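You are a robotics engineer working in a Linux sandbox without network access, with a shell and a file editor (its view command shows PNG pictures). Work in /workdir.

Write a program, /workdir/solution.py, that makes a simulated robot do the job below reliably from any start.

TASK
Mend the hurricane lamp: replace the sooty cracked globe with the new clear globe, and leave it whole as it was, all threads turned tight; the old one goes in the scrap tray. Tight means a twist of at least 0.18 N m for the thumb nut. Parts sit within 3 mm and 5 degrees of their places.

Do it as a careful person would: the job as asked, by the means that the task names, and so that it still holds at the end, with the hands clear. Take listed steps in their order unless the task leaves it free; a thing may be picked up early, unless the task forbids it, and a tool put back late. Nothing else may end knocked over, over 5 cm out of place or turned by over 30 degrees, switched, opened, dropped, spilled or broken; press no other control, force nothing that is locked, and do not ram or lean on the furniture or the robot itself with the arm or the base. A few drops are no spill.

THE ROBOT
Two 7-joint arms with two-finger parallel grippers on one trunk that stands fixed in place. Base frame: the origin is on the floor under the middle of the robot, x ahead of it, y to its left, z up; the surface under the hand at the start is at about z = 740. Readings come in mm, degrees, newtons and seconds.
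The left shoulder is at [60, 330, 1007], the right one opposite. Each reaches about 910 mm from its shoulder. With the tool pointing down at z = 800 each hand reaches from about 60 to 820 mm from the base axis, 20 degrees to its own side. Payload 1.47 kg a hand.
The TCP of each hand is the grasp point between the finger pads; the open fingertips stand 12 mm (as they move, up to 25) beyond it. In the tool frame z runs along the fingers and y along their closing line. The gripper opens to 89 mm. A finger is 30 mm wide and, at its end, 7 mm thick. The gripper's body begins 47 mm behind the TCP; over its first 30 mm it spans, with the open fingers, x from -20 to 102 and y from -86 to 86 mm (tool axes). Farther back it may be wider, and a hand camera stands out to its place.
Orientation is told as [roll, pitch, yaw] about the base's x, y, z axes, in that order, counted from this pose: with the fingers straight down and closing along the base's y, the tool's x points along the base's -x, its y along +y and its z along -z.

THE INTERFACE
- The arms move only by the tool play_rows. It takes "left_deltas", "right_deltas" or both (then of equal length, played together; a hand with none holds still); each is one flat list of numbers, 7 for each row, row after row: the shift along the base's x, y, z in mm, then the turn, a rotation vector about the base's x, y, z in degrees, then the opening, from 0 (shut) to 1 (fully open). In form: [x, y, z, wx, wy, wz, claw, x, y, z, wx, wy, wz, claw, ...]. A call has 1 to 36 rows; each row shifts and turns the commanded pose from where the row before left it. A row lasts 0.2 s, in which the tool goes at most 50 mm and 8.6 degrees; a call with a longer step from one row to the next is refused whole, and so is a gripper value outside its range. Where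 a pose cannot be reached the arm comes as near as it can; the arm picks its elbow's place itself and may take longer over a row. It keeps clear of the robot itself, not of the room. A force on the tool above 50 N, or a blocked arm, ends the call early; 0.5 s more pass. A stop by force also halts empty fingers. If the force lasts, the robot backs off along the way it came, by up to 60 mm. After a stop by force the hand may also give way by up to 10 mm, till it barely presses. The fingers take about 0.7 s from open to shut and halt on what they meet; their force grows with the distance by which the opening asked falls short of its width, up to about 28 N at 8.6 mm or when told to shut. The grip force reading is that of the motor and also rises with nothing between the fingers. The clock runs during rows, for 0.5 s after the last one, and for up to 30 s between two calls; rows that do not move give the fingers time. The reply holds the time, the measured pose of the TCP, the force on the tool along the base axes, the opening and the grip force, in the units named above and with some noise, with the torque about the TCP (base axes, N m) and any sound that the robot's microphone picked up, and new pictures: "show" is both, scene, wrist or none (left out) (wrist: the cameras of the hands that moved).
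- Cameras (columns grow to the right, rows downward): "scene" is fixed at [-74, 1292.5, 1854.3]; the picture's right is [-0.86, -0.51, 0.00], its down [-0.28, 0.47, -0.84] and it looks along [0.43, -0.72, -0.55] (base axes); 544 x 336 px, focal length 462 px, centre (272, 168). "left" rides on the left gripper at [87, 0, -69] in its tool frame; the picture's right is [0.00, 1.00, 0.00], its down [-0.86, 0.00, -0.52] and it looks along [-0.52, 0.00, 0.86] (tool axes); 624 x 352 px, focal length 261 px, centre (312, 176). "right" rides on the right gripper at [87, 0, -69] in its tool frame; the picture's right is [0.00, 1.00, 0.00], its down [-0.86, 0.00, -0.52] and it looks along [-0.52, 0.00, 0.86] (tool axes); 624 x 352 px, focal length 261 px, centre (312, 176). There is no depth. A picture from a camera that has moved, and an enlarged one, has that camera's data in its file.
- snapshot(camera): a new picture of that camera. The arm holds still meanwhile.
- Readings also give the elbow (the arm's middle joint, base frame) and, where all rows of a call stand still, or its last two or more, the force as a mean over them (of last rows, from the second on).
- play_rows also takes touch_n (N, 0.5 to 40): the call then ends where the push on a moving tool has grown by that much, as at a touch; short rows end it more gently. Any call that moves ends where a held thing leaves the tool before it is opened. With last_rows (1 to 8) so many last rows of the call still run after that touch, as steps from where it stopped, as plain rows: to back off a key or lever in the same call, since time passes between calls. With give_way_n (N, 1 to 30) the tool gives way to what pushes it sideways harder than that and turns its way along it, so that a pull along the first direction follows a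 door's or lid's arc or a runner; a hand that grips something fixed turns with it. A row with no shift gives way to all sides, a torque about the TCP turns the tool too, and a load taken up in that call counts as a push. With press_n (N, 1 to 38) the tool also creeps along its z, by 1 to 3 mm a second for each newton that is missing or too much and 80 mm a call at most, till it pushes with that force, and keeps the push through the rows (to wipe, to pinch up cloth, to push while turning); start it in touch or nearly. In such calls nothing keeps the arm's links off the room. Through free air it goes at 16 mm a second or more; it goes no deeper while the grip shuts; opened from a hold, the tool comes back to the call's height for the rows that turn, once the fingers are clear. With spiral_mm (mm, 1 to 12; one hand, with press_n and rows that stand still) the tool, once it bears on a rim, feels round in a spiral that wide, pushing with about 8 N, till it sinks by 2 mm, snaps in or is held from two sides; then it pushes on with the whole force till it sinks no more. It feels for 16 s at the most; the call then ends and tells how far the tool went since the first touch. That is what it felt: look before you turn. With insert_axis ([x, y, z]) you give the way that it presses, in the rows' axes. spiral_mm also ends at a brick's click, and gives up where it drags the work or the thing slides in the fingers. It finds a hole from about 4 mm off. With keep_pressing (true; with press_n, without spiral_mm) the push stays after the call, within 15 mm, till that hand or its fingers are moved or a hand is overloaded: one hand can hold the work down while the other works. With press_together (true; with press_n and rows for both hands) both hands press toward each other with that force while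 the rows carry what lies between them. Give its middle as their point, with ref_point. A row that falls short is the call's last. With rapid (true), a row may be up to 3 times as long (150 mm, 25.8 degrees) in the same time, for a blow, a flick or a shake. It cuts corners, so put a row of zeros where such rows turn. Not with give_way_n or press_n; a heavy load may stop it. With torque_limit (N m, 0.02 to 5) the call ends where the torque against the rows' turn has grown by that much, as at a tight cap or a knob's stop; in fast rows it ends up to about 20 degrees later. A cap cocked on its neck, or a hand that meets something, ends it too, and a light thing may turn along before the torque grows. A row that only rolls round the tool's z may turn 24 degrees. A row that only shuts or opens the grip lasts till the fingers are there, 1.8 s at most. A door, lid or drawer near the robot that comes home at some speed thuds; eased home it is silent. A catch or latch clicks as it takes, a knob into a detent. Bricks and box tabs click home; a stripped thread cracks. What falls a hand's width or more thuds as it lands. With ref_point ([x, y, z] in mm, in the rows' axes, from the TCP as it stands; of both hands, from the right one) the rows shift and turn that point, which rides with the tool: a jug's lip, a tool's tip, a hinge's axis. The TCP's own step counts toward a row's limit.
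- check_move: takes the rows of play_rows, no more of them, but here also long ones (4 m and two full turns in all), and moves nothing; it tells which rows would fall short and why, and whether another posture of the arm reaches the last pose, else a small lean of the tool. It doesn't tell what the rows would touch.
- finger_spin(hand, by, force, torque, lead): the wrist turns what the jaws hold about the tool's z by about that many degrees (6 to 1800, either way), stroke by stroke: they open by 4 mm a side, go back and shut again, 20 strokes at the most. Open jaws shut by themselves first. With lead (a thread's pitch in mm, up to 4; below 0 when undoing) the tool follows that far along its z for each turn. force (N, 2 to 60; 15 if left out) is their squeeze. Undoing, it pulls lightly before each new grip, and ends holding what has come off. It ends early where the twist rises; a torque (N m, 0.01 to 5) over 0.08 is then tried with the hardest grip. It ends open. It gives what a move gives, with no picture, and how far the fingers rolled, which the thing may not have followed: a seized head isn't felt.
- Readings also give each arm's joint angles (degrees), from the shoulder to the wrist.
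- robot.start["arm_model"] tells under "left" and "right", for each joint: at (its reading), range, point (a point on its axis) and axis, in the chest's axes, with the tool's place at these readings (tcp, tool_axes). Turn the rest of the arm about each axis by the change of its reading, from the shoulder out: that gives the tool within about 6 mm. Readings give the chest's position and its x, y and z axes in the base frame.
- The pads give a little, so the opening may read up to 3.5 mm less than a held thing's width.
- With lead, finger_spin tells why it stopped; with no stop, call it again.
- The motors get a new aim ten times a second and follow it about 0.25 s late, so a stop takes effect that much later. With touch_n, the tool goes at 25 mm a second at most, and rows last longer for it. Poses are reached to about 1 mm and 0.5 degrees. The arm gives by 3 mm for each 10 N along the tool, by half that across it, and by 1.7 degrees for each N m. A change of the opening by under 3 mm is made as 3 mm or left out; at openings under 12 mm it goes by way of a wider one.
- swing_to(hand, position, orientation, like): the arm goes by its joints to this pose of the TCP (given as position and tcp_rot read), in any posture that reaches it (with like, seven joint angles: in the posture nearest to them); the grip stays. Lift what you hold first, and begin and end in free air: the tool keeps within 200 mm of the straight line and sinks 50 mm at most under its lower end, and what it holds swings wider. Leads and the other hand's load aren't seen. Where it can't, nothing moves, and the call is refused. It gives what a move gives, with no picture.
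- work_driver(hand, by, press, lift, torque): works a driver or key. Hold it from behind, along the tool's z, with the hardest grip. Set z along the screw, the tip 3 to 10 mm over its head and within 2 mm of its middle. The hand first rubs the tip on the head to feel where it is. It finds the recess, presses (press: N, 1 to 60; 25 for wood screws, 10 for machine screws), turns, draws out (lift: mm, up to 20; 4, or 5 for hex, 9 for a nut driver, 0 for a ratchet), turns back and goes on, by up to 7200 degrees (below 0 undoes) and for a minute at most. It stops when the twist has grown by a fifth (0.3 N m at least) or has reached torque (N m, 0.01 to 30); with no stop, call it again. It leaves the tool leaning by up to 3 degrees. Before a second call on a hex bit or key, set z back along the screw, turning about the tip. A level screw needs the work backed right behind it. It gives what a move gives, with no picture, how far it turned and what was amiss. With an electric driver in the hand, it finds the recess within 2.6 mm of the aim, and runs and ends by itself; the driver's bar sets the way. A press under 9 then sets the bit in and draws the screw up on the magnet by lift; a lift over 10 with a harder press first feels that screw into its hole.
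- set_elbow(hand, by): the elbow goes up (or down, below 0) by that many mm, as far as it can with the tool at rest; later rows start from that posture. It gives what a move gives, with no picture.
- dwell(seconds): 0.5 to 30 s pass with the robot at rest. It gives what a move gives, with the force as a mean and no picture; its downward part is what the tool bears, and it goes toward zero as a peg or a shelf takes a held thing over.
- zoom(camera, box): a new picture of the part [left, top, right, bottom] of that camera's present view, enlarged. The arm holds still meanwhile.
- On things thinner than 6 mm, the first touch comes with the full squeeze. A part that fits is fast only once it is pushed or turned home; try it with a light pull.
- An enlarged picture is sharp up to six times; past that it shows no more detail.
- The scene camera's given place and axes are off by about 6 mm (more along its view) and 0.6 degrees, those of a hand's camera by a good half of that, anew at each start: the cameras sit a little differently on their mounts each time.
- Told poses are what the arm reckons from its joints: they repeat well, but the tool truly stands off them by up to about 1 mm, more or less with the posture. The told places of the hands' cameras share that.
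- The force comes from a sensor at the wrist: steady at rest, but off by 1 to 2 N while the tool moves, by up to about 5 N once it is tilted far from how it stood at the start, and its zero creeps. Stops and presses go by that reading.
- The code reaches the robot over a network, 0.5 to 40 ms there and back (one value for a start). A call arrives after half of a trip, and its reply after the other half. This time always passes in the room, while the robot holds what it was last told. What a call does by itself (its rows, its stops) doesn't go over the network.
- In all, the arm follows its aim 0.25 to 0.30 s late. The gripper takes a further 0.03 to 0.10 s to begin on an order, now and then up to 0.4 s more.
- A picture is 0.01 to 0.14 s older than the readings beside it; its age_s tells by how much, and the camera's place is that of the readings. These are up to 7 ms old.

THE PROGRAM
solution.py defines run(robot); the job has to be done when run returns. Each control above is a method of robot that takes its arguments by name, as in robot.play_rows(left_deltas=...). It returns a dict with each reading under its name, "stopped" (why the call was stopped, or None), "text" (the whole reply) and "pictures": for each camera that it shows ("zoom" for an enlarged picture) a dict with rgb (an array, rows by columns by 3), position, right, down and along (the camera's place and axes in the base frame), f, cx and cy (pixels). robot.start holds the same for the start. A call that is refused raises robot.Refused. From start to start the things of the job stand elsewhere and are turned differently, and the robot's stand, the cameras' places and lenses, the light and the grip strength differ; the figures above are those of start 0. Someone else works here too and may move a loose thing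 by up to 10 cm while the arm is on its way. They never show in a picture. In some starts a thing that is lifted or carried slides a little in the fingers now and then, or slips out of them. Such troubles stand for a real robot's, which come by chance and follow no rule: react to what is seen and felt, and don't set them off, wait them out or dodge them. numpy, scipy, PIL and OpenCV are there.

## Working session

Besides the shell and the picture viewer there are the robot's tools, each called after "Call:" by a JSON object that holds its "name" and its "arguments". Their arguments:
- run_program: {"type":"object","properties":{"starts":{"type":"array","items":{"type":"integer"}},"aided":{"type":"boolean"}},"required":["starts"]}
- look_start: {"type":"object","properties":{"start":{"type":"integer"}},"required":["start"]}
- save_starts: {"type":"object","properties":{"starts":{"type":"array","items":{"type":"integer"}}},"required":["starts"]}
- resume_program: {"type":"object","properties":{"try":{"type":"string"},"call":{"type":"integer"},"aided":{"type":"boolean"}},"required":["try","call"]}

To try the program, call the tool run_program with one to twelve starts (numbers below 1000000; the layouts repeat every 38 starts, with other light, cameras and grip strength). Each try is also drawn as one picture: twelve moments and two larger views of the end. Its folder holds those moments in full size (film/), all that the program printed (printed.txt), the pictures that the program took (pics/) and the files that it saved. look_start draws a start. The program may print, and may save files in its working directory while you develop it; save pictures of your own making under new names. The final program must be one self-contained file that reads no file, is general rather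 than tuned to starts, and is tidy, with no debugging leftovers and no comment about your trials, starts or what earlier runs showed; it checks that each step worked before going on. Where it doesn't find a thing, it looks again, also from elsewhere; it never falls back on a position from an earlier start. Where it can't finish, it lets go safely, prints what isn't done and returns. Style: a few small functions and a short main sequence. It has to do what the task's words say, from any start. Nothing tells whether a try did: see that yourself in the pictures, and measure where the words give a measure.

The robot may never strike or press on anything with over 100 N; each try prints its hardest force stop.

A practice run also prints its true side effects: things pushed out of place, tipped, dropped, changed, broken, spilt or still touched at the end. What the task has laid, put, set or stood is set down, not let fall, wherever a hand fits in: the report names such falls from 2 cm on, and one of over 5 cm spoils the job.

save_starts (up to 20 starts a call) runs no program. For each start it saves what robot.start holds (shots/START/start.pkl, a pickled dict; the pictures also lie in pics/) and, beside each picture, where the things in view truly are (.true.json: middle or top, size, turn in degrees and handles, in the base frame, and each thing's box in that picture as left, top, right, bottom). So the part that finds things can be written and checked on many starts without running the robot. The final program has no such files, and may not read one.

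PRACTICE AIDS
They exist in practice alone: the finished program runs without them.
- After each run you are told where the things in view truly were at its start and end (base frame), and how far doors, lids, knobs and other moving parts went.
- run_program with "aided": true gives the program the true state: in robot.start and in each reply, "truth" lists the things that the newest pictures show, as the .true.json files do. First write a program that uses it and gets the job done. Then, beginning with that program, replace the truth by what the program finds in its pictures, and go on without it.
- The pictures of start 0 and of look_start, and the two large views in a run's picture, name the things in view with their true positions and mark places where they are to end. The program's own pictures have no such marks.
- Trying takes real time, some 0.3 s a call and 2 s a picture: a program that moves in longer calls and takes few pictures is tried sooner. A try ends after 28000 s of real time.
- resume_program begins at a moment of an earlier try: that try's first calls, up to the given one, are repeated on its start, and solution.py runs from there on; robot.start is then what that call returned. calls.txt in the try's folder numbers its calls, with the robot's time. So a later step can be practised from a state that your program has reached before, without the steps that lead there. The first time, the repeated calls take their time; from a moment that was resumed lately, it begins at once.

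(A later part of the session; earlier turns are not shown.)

```bash
cd /workdir && cat p2.py
```

```text
# ---------------------------------------------------------------- moving

def axes_of(stance):
    """Tool axes for (heading, lean, spin): the fingers lean out along the heading, the side that the camera is on unless spun."""
    heading, lean, spin = stance
    return Rotation.from_euler("ZYZ", [heading, -lean, spin], degrees=True).as_matrix() @ np.diag([1.0, -1.0, -1.0])


def tip_length(gap):
    """How far the fingertips stand beyond the TCP."""
    return np.interp(gap, [0, 27, 53, 70, 89], [24.4, 25.1, 22.6, 19.0, 12.2])


def hand_balls(gap):
    """Balls (x, y, z, radius), in the tool frame, that stand for the fingers, knuckles, camera and wrist."""
    side = gap / 2
    half = [(x, side + 3.5, z, 4) for x in (-11, 0, 11) for z in (tip_length(gap) - 4, 6)]
    half += [(-6, side + 9, -16, 10), (6, side + 9, -16, 10), (0, side + 22, -55, 20), (84, 28, -69, 19)]
    middle = [(84, 0, -69, 19), (48, 0, -75, 28)] + [(0, 0, z, 46) for z in (-95, -145, -195, -247)]
    return np.array(half + [(x, -y, z, r) for x, y, z, r in half] + middle)


class Hand:
    """One arm. `aim` and `stance` are the pose that it is told to hold; `load` is the part that it carries."""

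    def __init__(self, robot, side):
        self.robot, self.side, self.sign = robot, side, 1 if side == "left" else -1
        self.claw, self.stance = 1.0, None
        self.load = self.load_foot = self.load_yaw = self.load_balls = None
        self.gain, self.mount = white_balance(robot.start["pictures"][side], np.ones(3)), np.zeros(6)
        self.read(robot.start)
        self.aim, self.aim_axes = self.pos, self.axes
        self.idle_force, self.idle_twist = self.force, self.twist

    def read(self, reply):
        self.pos, self.force, torque, turn, self.gap = (
            np.array(reply[f"{self.side}_{name}"], float)
            for name in ("position", "contact_force", "wrist_torque", "tcp_rot", "finger_gap"))
        self.axes = Rotation.from_euler("xyz", turn, degrees=True).as_matrix() @ np.diag([-1.0, 1.0, -1.0])
        self.twist = torque[2]

    def call(self, control, **arguments):
        try:
            return getattr(self.robot, control)(**arguments)
        except self.robot.Refused as refusal:
            raise Setback(f"the robot refused: {refusal}")

    def view(self, picture):
        side, tip = self.gap / 2, tip_length(self.gap) + 1
        finger = np.array([(x, side + y, z) for x in (-15, 15) for y, z in ((0, tip), (8, tip), (0, -45), (40, -45))])
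        return View(picture, self.gain, self.mount, [self.pos + finger * [1, y, 1] @ self.axes.T for y in (-1, 1)])

    def look(self):
        picture = self.call("snapshot", camera=self.side)["pictures"][self.side]
        self.gain = white_balance(picture, self.gain)
        return self.view(picture)

    def zoom(self, view, points, margin):
        """An enlarged picture of these points; `view` is a look from where the hand is now."""
        corners = np.array([(x, y, 0) for x in (-margin, margin) for y in (-margin, margin)])
        pixels = view.pixel(np.reshape(points, (-1, 1, 3)) + corners).reshape(-1, 2)
        box = np.clip([pixels.min(0), pixels.max(0)], 0, 2 * view.middle + 1)
        return self.view(self.call("zoom", camera=self.side, box=box.ravel().tolist())["pictures"]["zoom"])

    def outward(self, point):
        return bearing(point - SHOULDER[self.side])

    def facing(self, point, swivel=0.0, lean=0.0):
        """The stance at this point with the wrist turned by `swivel` from the middle of its range."""
        return np.array([self.outward(point) + swivel, lean, 0.0])

    def stretch(self, point, stance):
        """How far the wrist joint is from the shoulder in this pose."""
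        along = axes_of(stance)[:, 2]
        wrist = point - 247 * along - SHOULDER[self.side]
        across = wrist - (wrist @ along) * along
        return np.linalg.norm(wrist - 76 * across / np.linalg.norm(across))

    def reaches(self, point, stance):
        return FOLDED < self.stretch(point, stance) < STRETCHED

    def at_ease(self, point, stance):
        """False where the tool points back at the robot, or so nearly along the forearm that the wrist may spin."""
        swivel, lean = abs(stance[0] - self.outward(point)), stance[1]
        straight = np.interp(self.stretch(point, stance), [300, 480, 600, 640], [8, 24, 40, 55]) + (point[2] - TABLE) / 10
        return lean <= straight if swivel < 75 else swivel <= 110 or abs(lean) < 20

    def within_reach(self, point, stance):
        while self.stretch(point, stance) > STRETCHED and apart(point, SHOULDER[self.side]) > 200:
            point = point - 2 * unit(self.outward(point))
        return point

    def swing(self, point, stance, wrist=(0, 70, 0)):
        """Go by the joints, elbow up, with the wrist's joints near the given angles."""
        point, axes = np.array(point, float), axes_of(stance)
        angles = Rotation.from_matrix(axes @ np.diag([-1.0, 1.0, -1.0])).as_euler("xyz", degrees=True)
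        posture = [-self.sign * float(self.outward(point)), 10, 0, 100, *wrist]
        self.read(self.call("swing_to", hand=self.side, position=point.tolist(), orientation=angles.tolist(), like=posture))
        self.aim, self.aim_axes, self.stance = point, axes, np.array(stance, float)

    def play(self, rows, point, stance, **options):
        """Play the rows that lead to this pose; False if a touch or a torque that was asked for ended them."""
        for first in range(0, len(rows), 36):
            flat = [float(value) for row in rows[first:first + 36] for value in row]
            reply = self.call("play_rows", **{self.side + "_deltas": flat}, **options)
            self.read(reply)
            if reply["stopped"]:
                break
        stop = reply["stopped"] or ""
        self.aim, self.aim_axes = point, axes_of(stance)
        if stop:
            passed = np.linspace(self.stance, stance, 200)
            stance = max(passed, key=lambda s: np.sum(axes_of(s) * self.axes))
            self.aim_axes = axes_of(stance) if "row's line" in stop else self.axes
        self.stance = stance
        if stop or "press_n" in options or np.linalg.norm(self.force) < 3:
            self.aim = np.clip(point, self.pos - 0.5, self.pos + 0.5)
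        if self.load and (self.gap < self.load.width / 3 or "left the tool" in stop):
            name, self.load.lost, self.load = self.load.name, True, None
            raise Setback(f"the {name} slipped out of the fingers")
        if stop and "asked" not in stop:
            raise Setback(stop)
        if not stop and "press_n" not in options and np.linalg.norm(self.pos - point) > 8:
            raise Setback(f"the {self.side} hand fell short")
        return not stop

    def move(self, point, stance=None, step=30.0, turn=7.0, rest=0, **options):
        stance = self.stance if stance is None else np.array(stance, float)
        count = int(np.ceil(max(1, np.linalg.norm(point - self.aim) / step, abs(stance - self.stance).sum() / turn)))
        axes = [self.aim_axes] + [axes_of(s) for s in np.linspace(self.stance, stance, count + 1)[1:]]
        turns = [Rotation.from_matrix(new @ old.T).as_rotvec(degrees=True) for old, new in zip(axes, axes[1:])]
        rows = [[*(point - self.aim) / count, *turn, self.claw] for turn in turns]
        return self.play(rows + [[0] * 6 + [self.claw]] * rest, point, stance, **options)

    def roll(self, angle, rise=0.0, turn=24.0, rest=0, **options):
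        """Turn the upright tool about its own axis, counterclockwise as seen from above."""
        if not np.allclose(self.aim_axes, axes_of(self.stance)):
            self.move(self.aim)
        count = int(np.ceil(max(1, abs(angle) / turn)))
        rows = [[0, 0, rise / count, 0, 0, angle / count, self.claw]] * count + [[0] * 6 + [self.claw]] * rest
        return self.play(rows, self.aim + rise * UP, self.stance + [angle, 0, 0], **options)

    def swivel_to(self, swivel):
        self.roll(self.outward(self.aim) + swivel - self.stance[0])

    def settle(self, point):
        """Go to the point, and make good what the arm is then seen to miss it by."""
        self.move(point, step=10)
        for _ in range(3):
            if apart(self.pos, point) > 0.25:
                self.move(self.aim + at(point - self.pos, 0))

    def creep(self, point):
        """Approach gently; nothing should be in the way."""
        if not self.move(point, step=5, touch_n=6):
            raise Setback("something is in the way of the fingers")

    def lower(self, point, tries=3):
        """Go down until something bears the hand, and tell how far above the point that is."""
        for _ in range(tries):
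            self.move(point - 6 * UP, step=1.2, touch_n=3)
            if self.pos[2] - point[2] < 3:
                break
        return self.pos[2] - point[2]

    def open(self, gap):
        self.claw = min(1.0, gap / FULL_GAP)
        self.play([[0] * 6 + [self.claw]], self.aim, self.stance)

    def grasp(self, part):
        self.idle_force, self.idle_twist = self.force, self.twist
        self.open(0)
        if not (9 if part.tilt == 90 else part.width - 5) < self.gap < part.width + 3:
            raise Setback(f"the fingers missed the {part.name}")

    def take(self, part):
        """Note how the part sits in the fingers, and keep room under it in case it slides."""
        self.load, self.load_yaw = part, part.yaw - self.stance[0]
        self.load_foot = (part.foot - self.pos) @ self.axes
        underside = np.vstack([part.underside(), part.underside() - SLIDE * UP])
        self.load_balls = np.pad((underside - self.pos) @ self.axes, ((0, 0), (0, 1)))

    def release(self):
        part, self.load = self.load, None
        part.foot, part.yaw = self.pos + self.axes @ self.load_foot, self.stance[0] + self.load_yaw
        self.open(part.width + 15)

    def carrying_to(self, foot, stance):
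        """Where the TCP is when the load stands at `foot`."""
        return foot - axes_of(stance) @ self.load_foot

    def clearance(self, point, stance, columns, gap=None):
        """The least distance of the hand, its load and its forearm from upright columns (x, y, radius, bottom, top)."""
        balls = hand_balls(self.gap if gap is None else gap)
        if self.load:
            balls = np.vstack([balls, self.load_balls])
        axes = axes_of(stance)
        forearm = np.linspace(point - 247 * axes[:, 2], SHOULDER[self.side], 8)[:4]
        centres, radii = np.vstack([point + balls[:, :3] @ axes.T, forearm]), np.append(balls[:, 3], [60] * 4)
        beside = apart(centres[:, None], columns) - columns[:, 2]
        beyond = np.maximum(columns[:, 3] - centres[:, 2:], centres[:, 2:] - columns[:, 4])
        outside = np.hypot(beside.clip(0), beyond.clip(0)) + np.maximum(beside, beyond).clip(None, 0)
        return (outside - radii[:, None]).min()

    def way_clearance(self, start, end, columns, gap=None):
        """The least clearance on the straight way between two poses (point, stance)."""
        count = int(np.linalg.norm(end[0] - start[0]) / 10 + abs(end[1] - start[1]).sum() / 6) + 2
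        way = zip(np.linspace(start[0], end[0], count), np.linspace(start[1], end[1], count))
        return min(self.clearance(point, stance, columns, gap) for point, stance in way)
```

```bash
cd /workdir && sed -n 1,400p p3.py
```

```text
# ---------------------------------------------------------------- the things

class Thing:
    """Something on the table. Its bulk is a list of upright cylinders (offset along its yaw, radius, bottom, top).

    The fingers take it across its `width`, with the TCP `hold` over its foot. `undone` counts a nut's turns off its seat,
    `tilt` is 90 for one on edge and 180 for one upside down, and `misses` are places where a close look did not find it.
    """

    def __init__(self, name, shape, bulk, width=0.0, hold=0.0, fitted=False):
        self.name, self.shape, self.bulk = name, shape, bulk
        self.width, self.hold = width, hold
        self.foot, self.yaw, self.tilt, self.undone, self.misses = None, 0.0, 0, 0.0, []
        self.fitted, self.lost = fitted, False

    def columns(self):
        return [(*(self.foot + offset * unit(self.yaw))[:2], radius, self.foot[2] + bottom, self.foot[2] + top)
                for offset, radius, bottom, top in self.bulk]

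    def underside(self):
        return np.array([self.foot + offset * unit(self.yaw) + radius * unit(angle) + bottom * UP
                         for offset, radius, bottom, _ in self.bulk for angle in np.arange(0, 360, 800 / radius)])


LAMP_BULK = [(0, 64, 0, 22), (0, 52, 22, 32), (0, 36, 32, 66), (0, 16, 66, 105), (68, 7, 30, 182), (-68, 7, 30, 182)]
CROWN_BULK = [(0, 34, 0, 30), (0, 23, 30, 49), (0, 14, 49, 72)] + [(offset, 13, 8, 13) for offset in (-68, -46, 46, 68)]
GLOBE_BULK = [(0, 28, 0, 110), (0, 39, 22, 80)]
NUT_BULK = [(0, 13, 0, 14)]

LOOKOUTS = [((430, 330, 1200), 15), ((520, 300, 1200), 40), ((500, 0, 1200), 40), ((420, 20, 1200), 15)]
PARKING = {"left": np.array([360.0, 500.0, 1100.0]), "right": np.array([360.0, -480.0, 1100.0])}
WORKTOP, WORKTOP_SIZE = np.array([560.0, 170.0, TABLE]), 520
HIGH = TABLE + 275
GLOBE_LIFT = 70
TIPPING = (70, -25)
TAPS = [(0, 0), (0.9, 0), (0.9, 180), (0.9, 90), (0.9, 270), (1.8, 0), (1.8, 180), (1.5, 50), (1.5, 230), (1.5, 130), (1.5, 310)]


class Bench:
    """The two hands, and what is known of the things before them."""

    def __init__(self, robot):
        self.left, self.right = Hand(robot, "left"), Hand(robot, "right")
        self.lamp = Thing("lamp", TANK, LAMP_BULK, 15)
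        self.tray = Thing("scrap tray", TRAY, [(0, 92, 0, 25)])
        self.crown = Thing("crown", CROWN, CROWN_BULK, 44, 49, fitted=True)
        self.old = Thing("old globe", OLD_GLOBE, GLOBE_BULK, 54, 110, fitted=True)
        self.new = Thing("new globe", NEW_GLOBE, GLOBE_BULK, 54, 110)
        self.nuts = [Thing("thumb nut", BRASS_BIT, NUT_BULK, 26, 27, fitted=True) for _ in range(2)]
        self.parts = [self.crown, self.old, self.new, *self.nuts]
        self.views, self.first_views = [], []
        self.bad_spots, self.way_back, self.surveys = [], [], 0

    def post(self, nut):
        """The foot of the post that this nut belongs on."""
        return self.lamp.foot + POST_RADIUS * unit(self.lamp.yaw + 180 * self.nuts.index(nut))

    def seat(self, part):
        if part in self.nuts:
            return at(self.post(part), NUT_SEAT + PITCH * np.clip(part.undone, 0, THREAD_TURNS))
        return at(self.lamp.foot, CROWN_SEAT if part is self.crown else GLOBE_SEAT)

    def place_lamp(self, centre, yaw):
        self.lamp.foot, self.lamp.yaw = at(centre, TABLE), self.lamp.yaw + wrap(yaw - self.lamp.yaw, 180)
        for part in self.parts:
            if part.fitted:
                part.foot, part.yaw = self.seat(part), self.lamp.yaw

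    def post_shape(self):
        return NUTS if all(nut.fitted for nut in self.nuts) else POSTS

    def columns(self, *but):
        things = [self.lamp, self.tray, *self.parts]
        but = [*but, self.left.load, self.right.load]
        return np.array([c for thing in things if thing.foot is not None and thing not in but for c in thing.columns()])


# ---------------------------------------------------------------- getting about

def travel(bench, hand, point, stance):
    """Rise, go across at the lowest height that clears everything (an empty hand above all things), and sink.

    A tool that leans well to the side at either end goes across upright, so that the wrist does not wind up.
    """
    columns, here, there = bench.columns(), (hand.aim, hand.stance), (hand.within_reach(point, stance), stance)
    sideways = any(abs(s[1]) > 20 and abs(s[0] - hand.outward(p)) > 55 for p, s in (here, there))
    upright = [(p, s * [1, 0, 1]) for p, s in (here, there) if sideways and abs(stance[0] - hand.stance[0]) > 20]
    margins = [min(8, hand.clearance(*here, columns) - 2), 9, *[9] * len(upright), min(8, hand.clearance(*there, columns) - 2)]
    lowest = point[2] if hand.load or apart(point, hand.aim) < 25 else max(point[2], HIGH)
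    for height in np.arange(lowest, lowest + 300, 10):
        poses = [here, *((hand.within_reach(at(p, height), s), s) for p, s in (here, *upright, there)), there]
        if all(hand.way_clearance(a, b, columns) > margin for a, b, margin in zip(poses, poses[1:], margins)):
            break
    else:
        raise Setback("there is no free way")
    for goal, pose in poses[1:]:
        if np.linalg.norm(goal - hand.aim) + abs(pose - hand.stance).sum() > 1:
            hand.move(goal, pose, step=18 if hand.load else 35)


def park(bench, hand):
    point = PARKING[hand.side]
    if np.linalg.norm(hand.aim - point) > 5 or hand.stance is None:
        if hand.stance is not None and hand.stance[2] == 0:
            travel(bench, hand, point, hand.facing(point))
        hand.swing(point, hand.facing(point))


def grip_point(part, foot, stance):
    """Where the TCP takes a part that stands at `foot`."""
    axes = axes_of(stance)
    if part.bulk is GLOBE_BULK:
        return foot + part.hold * UP - 6 * axes[:, 2]
    tip, lean = tip_length(part.width), np.radians(stance[1])
    touch = axes @ [-np.clip(stance[1] / 2, -10, 10), 0, tip - 4]
    return at(foot - touch, foot[2] + part.hold - tip + tip * np.cos(lean) + 15 * abs(np.sin(lean)))


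def best_stance(bench, hand, part, foot, lean, swivels=range(-150, 151, 10), others=()):
    """The stance with this lean that handles the part at `foot` with most room, or None if none will do."""
    columns, rated = np.vstack([bench.columns(part), *others]), []
    for swivel in swivels:
        stance = hand.facing(foot, swivel, lean)
        point = grip_point(part, foot, stance)
        lifted, back = point + (GLOBE_LIFT if part.bulk is GLOBE_BULK else 15) * UP, point - 55 * axes_of(stance)[:, 2]
        if hand.reaches(point, stance) and hand.reaches(lifted, stance) and hand.at_ease(point, stance):
            room = min(hand.clearance(p, stance, columns, part.width + 18) for p in (point, back))
            if room > 4 + abs(lean) / 5:
                rated.append((min(room, 25) - abs(swivel) / 15, stance))
    return max(rated, key=lambda pair: pair[0])[1] if rated else None


def plan_carry(bench, hands, part, target):
    """The hand that needs the least lean to carry the part to the target, and its stances at both ends."""
    for lean, hand in product(range(0, 61, 4), hands):
        stances = [best_stance(bench, hand, part, foot, lean) for foot in (part.foot, target)]
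        if all(stance is not None for stance in stances):
            return hand, *stances
    raise Setback(f"the {part.name} is out of reach")


def free_spot(bench, hand, part, lean):
    """A bare place near the lamp and handy for the left hand, and the stance in which this hand sets the part down there.

    Whatever else the survey shows on the table is taken to be tall, unless that leaves no place.
    """
    points = grid(WORKTOP, WORKTOP_SIZE, 2)
    bare = np.max([view.sample("bare", points) * view.sample("seen", points) for view in bench.views], 0)
    free = 2 * ndimage.distance_transform_edt(ndimage.gaussian_filter(bare, 1) > 0.4)[::10, ::10]
    points, columns = points[::10, ::10], bench.columns(part)
    known = np.min([apart(points, (x, y)) - radius - 15 for x, y, radius, *_ in [*columns, *bench.bad_spots]], 0)
    clutter = points[(free == 0) & (ndimage.maximum_filter(free, 3) > 0) & (known > 15)]
    room = np.minimum(free, known) - part.bulk[0][1]
    span, way = apart(points, SHOULDER["left"]), apart(points, bench.lamp.foot)
    fit = (room > 25) & (span > (450 if part.tilt else 350)) & (span < 660) & (way > 150)
    spots = points[fit][np.argsort((way - 2 * np.minimum(room, 70) + 0.2 * span)[fit])]
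    uses = [(hand, lean), (bench.left, 0), (bench.left, TIPPING[0])][:3 if part.tilt == 180 else 2]
    for height, spot in product((125, 40), spots):
        others = [(x, y, 5, TABLE, TABLE + height) for x, y, _ in clutter[apart(clutter, spot) < 380]]
        if all(best_stance(bench, user, part, spot, needed, others=others) is not None for user, needed in uses):
            stance = best_stance(bench, hand, part, spot, lean, others=others)
            if hand.clearance(grip_point(part, spot, stance), stance, np.vstack([columns, *others]), 60) > 20:
                return spot, stance
    raise Setback(f"there is no free place for the {part.name}")


# ---------------------------------------------------------------- finding things

def survey(bench):
    """Look over the whole table from several places, and find the lamp."""
    hand, views = bench.left, []
    park(bench, bench.right)
    if hand.stance is not None:
        park(bench, hand)
    hand.swing(LOOKOUTS[0][0], (0, LOOKOUTS[0][1], 0))
    hand.open(FULL_GAP)
    aside = 110 * np.sin(2.2 * bench.surveys)
    for (x, y, z), lean in LOOKOUTS:
        hand.move(np.array([x, y + aside, z]), (0, lean, 0))
        views.append(hand.look())
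    bench.views, bench.surveys = views, bench.surveys + 1
    centre, _, score = TANK.find(views, WORKTOP, WORKTOP_SIZE)
    centre, yaw, post_score = bench.post_shape().find(views, centre, 15)
    if score < 0.35 or post_score < 0.2:
        raise Setback("the lamp is not in sight")
    bench.place_lamp(centre, yaw)


def calibrate(bench):
    """Work out how the left camera really sits on its mount, from the two nuts seen from several sides."""
    hand, centre, sightings = bench.left, bench.lamp.foot, []
    near = min((bench.post(nut) for nut in bench.nuts), key=lambda post: apart(post, SHOULDER["left"]))
    side_on = wrap(bench.lamp.yaw + 90 - hand.outward(centre), 180)
    hand.open(40)
    for point, height, swivel in [(centre, 330, side_on), (centre, 275, side_on), (near, 275, 125),
                                  (near, 240, 125), (near, 240, 0), (near, 240, -125), (near, 275, -125)]:
        travel(bench, hand, at(point, TABLE + height), hand.facing(point, swivel))
        view = hand.look()
        for side, nut in zip((1, -1), bench.nuts):
            foot, _, score = NUT.find([view], bench.seat(nut), 20)
            if score > 0.8:
                with suppress(Setback):
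                    top, _ = fit_circle(view, "gold", foot + NUT_HEIGHT * UP, 12.6)
                    sightings.append((view, side, view.pixel(top), 0.0015 * np.linalg.norm(top - view.origin)))
        if not sightings:
            raise Setback("the lamp is not where it was")

    def misfit(guess):
        errors = [guess[:3] / 4, guess[3:6] / 0.35]
        for view, side, pixel, spread in sightings:
            view.remount(guess[:6])
            seen = view.on_level(pixel, NUT_SEAT + NUT_HEIGHT) - side * POST_RADIUS * unit(guess[8])
            errors.append((seen[:2] - guess[6:8]) / spread)
        return np.concatenate(errors)

    fit = least_squares(misfit, [*hand.mount, *centre[:2], bench.lamp.yaw], loss="soft_l1")
    if len(sightings) < 8 or np.sqrt(np.mean(fit.fun ** 2)) > 3:
        raise Setback("the nuts do not stand where the lamp was seen")
    hand.mount = fit.x[:6]
    for view in bench.views:
        view.remount(hand.mount)
    bench.place_lamp(fit.x[6:8], fit.x[8])


def search(bench, thing):
    """Find a loose thing anywhere in the last survey, most readily near where it was."""
    found = []
    for z in (TABLE, TRAY_FLOOR) if thing in bench.parts else (TABLE,):
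        points, score, yaw = thing.shape.scores(bench.views, at(WORKTOP, z), WORKTOP_SIZE)
        if thing in bench.nuts:
            score -= ndimage.maximum_filter(thing.shape.scores(bench.first_views, at(WORKTOP, z), WORKTOP_SIZE)[1], 9)
            other = next(nut for nut in bench.nuts if nut is not thing)
            score *= (apart(points, bench.lamp.foot) > 70) & (other.lost | (apart(points, other.foot) > 20))
        if thing.foot is not None and not thing.lost:
            score *= 1 - 0.5 * ramp(apart(points, thing.foot), 120, 200)
        for place in thing.misses:
            score *= 1 - 0.4 * (apart(points, place) < 20)
        best = np.unravel_index(score.argmax(), score.shape)
        found.append((score[best], points[best], yaw[best]))
    score, foot, yaw = max(found, key=lambda entry: entry[0])
    if score < 0.25:
        raise Setback(f"the {thing.name} is not in sight")
    in_tray = thing is not bench.tray and apart(foot, bench.tray.foot) < 65
    thing.foot, thing.yaw = at(foot, TRAY_FLOOR if in_tray else TABLE), thing.yaw + wrap(yaw - thing.yaw, 180)
    thing.fitted = thing.lost = False


def still_on_lamp(bench, part):
    seat = bench.seat(part)
    if part in bench.nuts:
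        return NUT.find(bench.views, seat, 6)[2] > 0.5
    if part is bench.crown:
        return plan(bench.views, "blue", grid(seat + 47 * UP, 12, 3)).mean() > 0.75
    return RIM.find(bench.views, seat, 8)[2] > 0.45


def take_stock(bench):
    """Find everything that is not on the lamp."""
    bench.first_views = bench.first_views or bench.views
    search(bench, bench.tray)
    for part in sorted(bench.parts, key=lambda p: p.lost):
        if part.lost and still_on_lamp(bench, part):
            part.foot, part.fitted, part.lost = bench.seat(part), True, False
        elif not part.fitted:
            search(bench, part)


def measure_lamp(bench):
    """Look at both post tops from close by, and from farther back if something behind them blurs their outlines."""
    hand = bench.left
    for back in (0, 30, 60):
        centre = bench.lamp.foot
        stance = hand.facing(centre, wrap(bench.lamp.yaw + 90 - hand.outward(centre), 180))
        travel(bench, hand, at(centre - back * unit(stance[0]), HIGH), stance)
        view = hand.zoom(hand.look(), [at(bench.post(nut), STUD_TIP) for nut in bench.nuts], 35)
        centre, yaw, score = bench.post_shape().find([view], centre, 12)
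        if score < 0.7:
            break
        bench.place_lamp(centre, yaw)
        with suppress(Setback):
            tops = [nut_top(view, nut.foot) if nut.fitted else stud_tip(view, bench.post(nut)) for nut in bench.nuts]
            if abs(apart(*tops) - 2 * POST_RADIUS) < 2:
                bench.place_lamp(np.mean(tops, 0), bearing(tops[0] - tops[1]))
                return view
    raise Setback("the lamp is not where it was")


def nut_top(view, guess):
    foot, _, score = NUT.find([view], guess, 18)
    if score < 0.5:
        raise Setback("a thumb nut is not where it was")
    return fit_circle(view, "gold", foot + NUT_HEIGHT * UP, 12.6)[0]


def pinpoint(bench, hand, part, stance):
    """Bring the open hand close over a part and measure where and how it stands."""
    hand.open(part.width + 18)
    rise = 35 if part in bench.nuts else 70 if part is bench.crown else 50
    travel(bench, hand, grip_point(part, part.foot, stance) - rise * axes_of(stance)[:, 2], stance)
    view = hand.look()
    shape = RIM if part.fitted and part.bulk is GLOBE_BULK else part.shape
    foot, yaw, score = shape.find([view], part.foot, 12 if part.fitted else 30)
    if score < 0.3:
        part.misses.append(part.foot)
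        raise Setback(f"the {part.name} is not where it was")
    if part in bench.nuts:
        part.tilt = 90
        if part.fitted or NUT.find([view], foot, 8)[2] > 0.8:
            view = hand.zoom(view, foot + NUT_HEIGHT * UP, 30)
            foot = nut_top(view, foot)
            face = view.sample("light", foot + np.array([[r * unit(a) for a in range(0, 360, 4)] for r in (5, 6, 7)]))
            part.tilt = 0 if part.fitted or np.percentile(face, 5) > 0.5 * np.median(face) else 180
    elif part is bench.crown:
        part.yaw += wrap(yaw - part.yaw, 180)
    elif hand is bench.left:
        rim = foot + GLOBE_HEIGHT * UP
        foot = fit_circle(hand.zoom(view, rim, 35), "light", rim, 25.7, edge=0)[0]
    elif apart(foot, part.foot) < 12:
        return
    part.foot = at(foot, part.foot[2])


# ---------------------------------------------------------------- handling

def pick(bench, hand, part, stance, lift):
    hand.open(part.width + 18)
    point = grip_point(part, part.foot, stance)
    hand.move(hand.within_reach(point - 32 * axes_of(stance)[:, 2], stance), stance, step=15)
    hand.creep(point)
    hand.grasp(part)
    hand.take(part)
    part.fitted = False
    hand.move(hand.aim + lift * UP, step=8)


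def set_down(bench, hand, foot, stance):
    """Stand the load at `foot`, let go and draw back."""
    part, point = hand.load, hand.carrying_to(foot, stance)
    travel(bench, hand, point + (SLIDE + 8) * UP, stance)
    if not -5 < hand.lower(point) < SLIDE + 5:
        raise Setback(f"the {part.name} does not come to rest where it should")
    let_go(hand, foot[2])


def let_go(hand, level):
    part = hand.load
    hand.release()
    part.foot[2] = level
    hand.move(hand.within_reach(hand.aim - 55 * hand.axes[:, 2], hand.stance), step=15)


def put_aside(bench, hand):
    spot, stance = free_spot(bench, hand, hand.load, hand.stance[1])
    bench.bad_spots.append((*spot[:2], 0))
    set_down(bench, hand, spot, stance)
    bench.bad_spots.pop()


def fetch(bench, part):
    """Bring a loose part to a place with room all round."""
    hand, stance, _ = plan_carry(bench, [bench.left, bench.right], part, part.foot)
    if hand is bench.right:
        park(bench, bench.left)
    pinpoint(bench, hand, part, stance)
    pick(bench, hand, part, stance, 15)
    put_aside(bench, hand)
    park(bench, bench.right)


def tap_home(hand, point, snag):
    """Lower the load over a stud, whose tip is `snag` above the point; where it lands on the tip, try a little aside."""
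    for offset, angle in TAPS:
        aim = point + offset * unit(hand.stance[0] + angle)
        hand.move(at(hand.aim, point[2] + snag + 4), step=5)
        hand.settle(aim + (snag + 4) * UP)
        if hand.lower(at(hand.aim, point[2]), tries=2) < 3:
            return
    raise Setback(f"the {hand.load.name} does not go down over the stud")


def gate(bench, hand, stance, toward):
    """The point beside the lamp, between its posts, through which a globe goes in or out."""
    columns = bench.columns()
    points = [hand.carrying_to(at(bench.lamp.foot + span * unit(bench.lamp.yaw + turn), GLOBE_SEAT + GLOBE_LIFT), stance)
              for span, turn in product((118, 95, 70), (90, -90))]
    points = [hand.within_reach(p, stance) for p in points]
    return min(points, key=lambda p: apart(p, toward) - 10 * min(hand.clearance(p, stance, columns), 12))


def post_grips(bench, nuts):
    """Ways (firmness, point, stance) for the right hand to hold a post while these nuts are turned.

    Another post than theirs holds the lamp best; their own holds it better at its bend than higher up, where it is round.
    """
    hand = bench.right
    for owner in bench.nuts:
        post = bench.post(owner)
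        for height, swivel, lean in product((85, 110, 135), (-60, -50, -40, -30, -20, 20, 30, 40, 50, 60), range(45, 86, 10)):
            stance = np.array([hand.outward(post) + swivel, lean, 180])
```

```bash
cd /workdir && sed -n 401,900p p3.py
```

```text
            yield 0 if owner in nuts else 2, at(post, TABLE + height) - 10 * axes_of(stance)[:, 2], stance
        swivel = wrap(bearing(bench.lamp.foot - post) - hand.outward(post))
        if len(nuts) == 1 and abs(swivel) < 70:
            stance = np.array([hand.outward(post) + swivel, 48, 180])
            yield 1, at(post + 16 * unit(stance[0]), TABLE + 42.5) - tip_length(14) * axes_of(stance)[:, 2], stance


def hold_lamp(bench, nuts):
    """Take a post in the right hand, so that the lamp stands still while these nuts are turned."""
    hand, columns, rated = bench.right, bench.columns(), []
    left_hand = [(*bench.post(nut)[:2], radius, NUT_SEAT + bottom, 1500) for nut in nuts for radius, bottom in ((42, 0), (110, 70))]
    crowd = np.vstack([columns, left_hand, (0, 0, 2000, 0, TABLE - 5)])
    for firmness, point, stance in post_grips(bench, nuts):
        back = point - 70 * axes_of(stance)[:, 2]
        way = [at(back, HIGH + 35), back, point]
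        if all(hand.reaches(p, stance) for p in way) and hand.clearance(point, stance, crowd, 32) > 2:
            room = min(hand.way_clearance((way[0], stance), (back, stance), columns, 32),
                       hand.way_clearance((back, stance), (point, stance), crowd, 32))
            ease = min(STRETCHED - hand.stretch(point, stance), 30) / 15 - abs(stance[0] - hand.outward(point)) / 40
            rated.append((10 * firmness + min(room, 7) + ease if room > 2.5 else -np.inf, way, stance))
    rating, way, stance = max(rated, key=lambda entry: entry[0], default=(-np.inf, None, None))
    if rating == -np.inf:
        raise Setback("the right hand cannot get at the lamp")
    park(bench, bench.left)
    side = 1 if stance[0] > hand.outward(way[2]) else -1
    hand.open(32)
    hand.swing(way[0], stance, wrist=(110 * side, 30, 60 * side))
    bench.way_back = way[:1]
    hand.move(way[1], step=20)
    bench.way_back = way[:2]
    hand.creep(way[2])
    hand.grasp(bench.lamp)


def free_lamp(bench):
    hand = bench.right
    if bench.way_back:
        park(bench, bench.left)
        hand.open(32)
    while bench.way_back:
        hand.move(bench.way_back.pop(), step=15)
    park(bench, hand)


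# ---------------------------------------------------------------- the nuts

def close_on_nut(bench, nut, swivel):
    """Put the open left fingers round a nut on the lamp."""
    hand = bench.left
    pinpoint(bench, hand, nut, hand.facing(nut.foot))
    hand.swivel_to(swivel)
    hand.settle(nut.foot + (nut.hold + 16) * UP)
    hand.creep(at(hand.aim, nut.foot[2] + nut.hold))
    hand.grasp(nut)


def regrip(bench, nut, swivel):
    hand = bench.left
    nut.foot[2] = bench.seat(nut)[2]
    hand.open(36)
    hand.swivel_to(swivel)
    hand.settle(nut.foot + nut.hold * UP)
    hand.grasp(nut)


def turn_nut(hand, nut, angle, **options):
    """One stroke that follows the thread; False if the twist ended it."""
    before = hand.stance[0]
    free = hand.roll(angle, PITCH * angle / 360 - 0.3 * (abs(angle) > 90), **options)
    nut.undone += (hand.stance[0] - before) / 360
    return free


def leave_nut(hand):
    hand.open(40)
    hand.move(hand.within_reach(hand.aim + 45 * UP, hand.stance), step=15)


def holds_fast(hand):
    """Pull lightly at what is in the fingers; go back if it does not give."""
    start = hand.aim
    hand.move(at(start, hand.pos[2] + 3), step=1.5, rest=3)
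    fast = hand.force[2] - hand.idle_force[2] < -1.5
    if fast:
        hand.move(start, step=1.5)
    return fast


def loosen_nuts(bench):
    hand = bench.left
    measure_lamp(bench)
    hold_lamp(bench, bench.nuts)
    for nut in bench.nuts:
        if not nut.undone:
            close_on_nut(bench, nut, -60)
            turn_nut(hand, nut, 120, turn=10)
            leave_nut(hand)
    free_lamp(bench)


def remove_nut(bench, nut):
    hand = bench.left
    if not nut.fitted:
        return
    close_on_nut(bench, nut, -160)
    for _ in range(14):
        turn_nut(hand, nut, 320)
        if nut.undone > THREAD_TURNS + 0.5 and not holds_fast(hand):
            break
        regrip(bench, nut, -160)
    else:
        raise Setback("a thumb nut does not come off")
    nut.foot, nut.fitted, nut.undone = hand.pos - (nut.hold + 0.5) * UP, False, THREAD_TURNS
    hand.take(nut)
    hand.move(hand.within_reach(hand.aim + 14 * UP, hand.stance), step=4)
    put_aside(bench, hand)


def tip_nut(bench, nut, stance, lean):
    """Take a loose nut in this stance and set it down with another lean, so that it comes to lie a quarter turn on."""
    hand = bench.left
    travel(bench, hand, grip_point(nut, nut.foot, stance) + 40 * UP, stance)
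    pick(bench, hand, nut, stance, 30)
    spot, stance = free_spot(bench, hand, nut, lean) if stance[1] == 0 else (nut.foot, np.array([stance[0], lean, 0]))
    hand.load_foot = (spot - grip_point(nut, spot, stance)) @ axes_of(stance)
    travel(bench, hand, hand.carrying_to(spot, stance) + 35 * UP, stance)
    set_down(bench, hand, spot, stance)
    park(bench, hand)


def edge_stance(bench, nut):
    """Look straight down on a nut that is on edge; the stance that takes it with its collar away from the camera, if any."""
    hand = bench.left
    stance = hand.facing(nut.foot, lean=25)
    travel(bench, hand, nut.foot + 220 * UP - axes_of(stance) @ [87, 0, -69], stance)
    foot, nut.yaw, score = NUT_ON_EDGE.find([hand.zoom(hand.look(), nut.foot + 12 * UP, 40)], nut.foot, 12)
    if score > 0.4:
        nut.foot = foot
        return best_stance(bench, hand, nut, foot, 0, [np.clip(wrap(nut.yaw - hand.outward(foot)), -160, 160)])


def lay_nut_flat(bench, nut):
    """See that a loose nut lies collar down and free, and give the stance that takes it."""
    hand = bench.left
    for _ in range(8):
        stance = best_stance(bench, hand, nut, nut.foot, 0)
        if stance is not None:
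            pinpoint(bench, hand, nut, stance)
            if nut.tilt == 0:
                return stance
            stance = edge_stance(bench, nut) if nut.tilt == 90 else None
        if stance is not None:
            tip_nut(bench, nut, stance, 60)
            continue
        fetch(bench, nut)
        stance = best_stance(bench, hand, nut, nut.foot, TIPPING[0])
        if nut.tilt == 180 and stance is not None:
            tip_nut(bench, nut, stance, TIPPING[1])
    raise Setback("a thumb nut will not lie flat")


def start_nut(bench, nut):
    """Set a nut on its stud and give it its first turns."""
    hand = bench.left
    remove_nut(bench, nut)
    pick(bench, hand, nut, lay_nut_flat(bench, nut), 15)
    seat = bench.seat(nut)
    travel(bench, hand, seat + (nut.hold + 28) * UP, hand.facing(seat, 150))
    top = hand.pos + hand.axes @ hand.load_foot + NUT_HEIGHT * UP
    view = hand.zoom(hand.look(), [top, at(seat, STUD_TIP)], 18)
    tip = fit_circle(view, "light", stud_tip(view, seat), 2.0)[0]
    hole, radius = fit_circle(view, "light", top, 3.85, edge=-1)
    if radius < 3.72:
        raise Setback("a thumb nut has slid in the fingers")
    tap_home(hand, at(tip - (hole - hand.pos), seat[2] + nut.hold), STUD_TIP - seat[2])
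    hand.load, nut.fitted, nut.foot = None, True, at(tip, seat[2])
    hand.move(hand.aim, press_n=3, rest=1)
    turn_nut(hand, nut, -300, torque_limit=0.15)
    regrip(bench, nut, 150)
    turn_nut(hand, nut, -300, torque_limit=0.15)
    if not holds_fast(hand):
        nut.foot, nut.fitted, nut.undone = hand.pos - nut.hold * UP, False, THREAD_TURNS
        hand.take(nut)
        raise Setback("a thumb nut has not caught its thread")
    leave_nut(hand)


def tighten_nut(bench, nut):
    """Run a nut down to its seat, then turn it on in short steps until well past the twist that counts as tight."""
    hand = bench.left
    measure_lamp(bench)
    hold_lamp(bench, [nut])
    close_on_nut(bench, nut, 150)
    for _ in range(10):
        if not turn_nut(hand, nut, -300, turn=24 if nut.undone > 1.5 else 8, torque_limit=0.1) and nut.undone < 1.5:
            break
        regrip(bench, nut, 150)
    else:
        raise Setback("a thumb nut does not run down")
    regrip(bench, nut, 70)
    twists = []
    for _ in range(35):
        hand.roll(-4, rest=1)
        twist = hand.twist - hand.idle_twist
        if twists or (twist > TIGHT and hand.gap < NUT_FLATS + 0.7):
            twists.append(twist)
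        if len(twists) == 5:
            break
    leave_nut(hand)
    free_lamp(bench)
    if max(twists, default=0) < 1.2 * TIGHT:
        raise Setback("a thumb nut does not come tight")


# ---------------------------------------------------------------- crown and globes

def crown_stance(bench):
    """The upright stance that takes the crown with its arms along the closing line, so that the camera sees both holes."""
    hand, crown = bench.left, bench.crown
    swivel = wrap(crown.yaw + 90 - hand.outward(crown.foot), 180)
    return best_stance(bench, hand, crown, crown.foot, 0, [swivel, swivel - 180, swivel + 180])


def sight_crown(hand):
    """Measure by its two holes how the crown really sits in the fingers."""
    crown, arms = hand.load, unit(hand.stance[0] + hand.load_yaw)
    holes = hand.pos + hand.axes @ hand.load_foot + 13 * UP + POST_RADIUS * np.array([arms, -arms])
    view = hand.zoom(hand.look(), holes, 20)
    holes = np.array([fit_circle(view, "blue light", HOLE.find([view], hole, 18)[0], 3.7, edge=-1)[0] for hole in holes])
    holes = view.origin + (holes - view.origin) * 2 * POST_RADIUS / apart(*holes)
    crown.foot, crown.yaw = holes.mean(0) - 13 * UP, bearing(holes[0] - holes[1])
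    if not -3 < hand.pos[2] - crown.hold - crown.foot[2] < SLIDE + 5:
        raise Setback("the crown hangs badly in the fingers")
    hand.take(crown)


def remove_crown(bench):
    hand, crown = bench.left, bench.crown
    if crown.fitted:
        measure_lamp(bench)
        hand.open(crown.width + 18)
        travel(bench, hand, at(crown.foot, HIGH), hand.stance)
        pick(bench, hand, crown, hand.stance, 26 + SLIDE)
        put_aside(bench, hand)


def fit_crown(bench):
    hand, crown, lamp = bench.left, bench.crown, bench.lamp
    remove_crown(bench)
    if crown_stance(bench) is None:
        fetch(bench, crown)
    pinpoint(bench, hand, crown, best_stance(bench, hand, crown, crown.foot, 0))
    stance = crown_stance(bench)
    if stance is None:
        raise Setback("the crown is hemmed in")
    pick(bench, hand, crown, stance, 15)
    measure_lamp(bench)
    sight_crown(hand)
    stance = hand.stance + [wrap(lamp.yaw - crown.yaw, 180), 0, 0]
    point = hand.carrying_to(bench.seat(crown), stance)
    hand.move(point + 26 * UP, stance, step=10)
    tap_home(hand, point, STUD_TIP - CROWN_SEAT - 8)
    crown.fitted = True
    let_go(hand, CROWN_SEAT)
    measure_lamp(bench)


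def scrap_old_globe(bench):
    old, tray = bench.old, bench.tray
    if old.fitted or apart(old.foot, tray.foot) > 45:
        hand, start, end = plan_carry(bench, [bench.left, bench.right], old, at(tray.foot, TRAY_FLOOR))
        if hand is bench.right:
            pinpoint(bench, bench.left, old, plan_carry(bench, [bench.left], old, old.foot)[1])
            park(bench, bench.left)
        pinpoint(bench, hand, old, start)
        from_lamp = old.fitted
        pick(bench, hand, old, start, GLOBE_LIFT if from_lamp else 15)
        if from_lamp:
            hand.move(gate(bench, hand, start, tray.foot), step=15)
        travel(bench, hand, hand.carrying_to(at(tray.foot, TABLE + 48), end), end)
        foot, _, score = TRAY.find([hand.look()], tray.foot, 130)
        if score < 0.15:
            raise Setback("the scrap tray is not where it was")
        if apart(foot, tray.foot) > 25:
            tray.foot = foot
            travel(bench, hand, hand.carrying_to(at(tray.foot, TABLE + 48), end), end)
        point = hand.carrying_to(at(tray.foot, TRAY_FLOOR), end)
        hand.move(point + (SLIDE + 8) * UP, step=8)
        if not -5 < hand.lower(point) < SLIDE + 5:
            raise Setback("the old globe does not come to rest in the tray")
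        let_go(hand, TRAY_FLOOR)
        if OLD_GLOBE.find([hand.look()], old.foot, 15)[2] < 0.15:
            raise Setback("the old globe does not stand in the tray")
    park(bench, bench.right)


def fit_new_globe(bench):
    hand, new, lamp = bench.left, bench.new, bench.lamp
    if not new.fitted:
        measure_lamp(bench)
        _, start, end = plan_carry(bench, [hand], new, bench.seat(new))
        pinpoint(bench, hand, new, start)
        pick(bench, hand, new, start, 12)
        travel(bench, hand, gate(bench, hand, end, new.foot), end)
        hand.move(hand.carrying_to(bench.seat(new) + GLOBE_LIFT * UP, end), step=15)
        if GALLERY.find([hand.look()], lamp.foot, 6)[2] < 0.3:
            raise Setback("the lamp is not where it was")
        seat_globe(bench, hand)
    for _ in range(3):
        view = measure_lamp(bench)
        foot = RIM.find([view], bench.seat(new), 8)[0]
        rim, _ = fit_circle(view, "light", foot + GLOBE_HEIGHT * UP, 25.7, edge=0)
        if apart(rim, lamp.foot) < 1.5:
            return
        new.foot = at(rim, GLOBE_SEAT)
        stance = plan_carry(bench, [hand], new, new.foot)[1]
        travel(bench, hand, at(lamp.foot, HIGH), stance)
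        pick(bench, hand, new, stance, 5)
        seat_globe(bench, hand)
    raise Setback("the new globe does not stand in the middle of the lamp")


def seat_globe(bench, hand):
    point = hand.carrying_to(bench.seat(bench.new), hand.stance)
    hand.settle(at(point, min(hand.aim[2], point[2] + SLIDE + 12)))
    if not -5 < hand.lower(at(hand.aim, point[2])) < SLIDE + 5:
        raise Setback("the new globe does not go down into its seat")
    bench.new.fitted = True
    let_go(hand, GLOBE_SEAT)


# ---------------------------------------------------------------- the job

def get_bearings(bench):
    calibrate(bench)
    take_stock(bench)


def finish(bench):
    measure_lamp(bench)
    park(bench, bench.left)


def stand_clear(bench):
    """Put down whatever is held and take both hands up."""
    for hand in (bench.left, bench.right):
        if hand.load:
            hand.move(hand.within_reach(hand.aim + 25 * UP, hand.stance), step=8)
            put_aside(bench, hand)
        elif hand.stance is not None and hand.stance[2] == 0:
            hand.open(max(40, hand.gap + 10))
            hand.move(hand.within_reach(at(hand.aim, max(hand.aim[2], HIGH)), hand.stance), step=15)
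    free_lamp(bench)


def persist(bench, step, *arguments):
    """Do a step; after a setback look over the table afresh and try again."""
    for attempt in range(5):
        try:
            if attempt or not bench.views:
                stand_clear(bench)
                survey(bench)
                if step is not get_bearings:
                    take_stock(bench)
            step(bench, *arguments)
            return True
        except Setback as setback:
            print(f"{step.__name__.replace('_', ' ')}: {setback}")
    return False


def run(robot):
    bench = Bench(robot)
    steps = [(get_bearings,), (loosen_nuts,), *((remove_nut, nut) for nut in bench.nuts), (remove_crown,),
             (scrap_old_globe,), (fit_new_globe,), (fit_crown,), *((start_nut, nut) for nut in bench.nuts),
             *((tighten_nut, nut) for nut in bench.nuts), (finish,)]
    while steps and persist(bench, *steps[0]):
        steps.pop(0)
    if steps:
        persist(bench, stand_clear)
        print("Not done:", ", ".join(step[0].__name__.replace("_", " ") for step in steps))
    else:
        print("The lamp is mended.")
```

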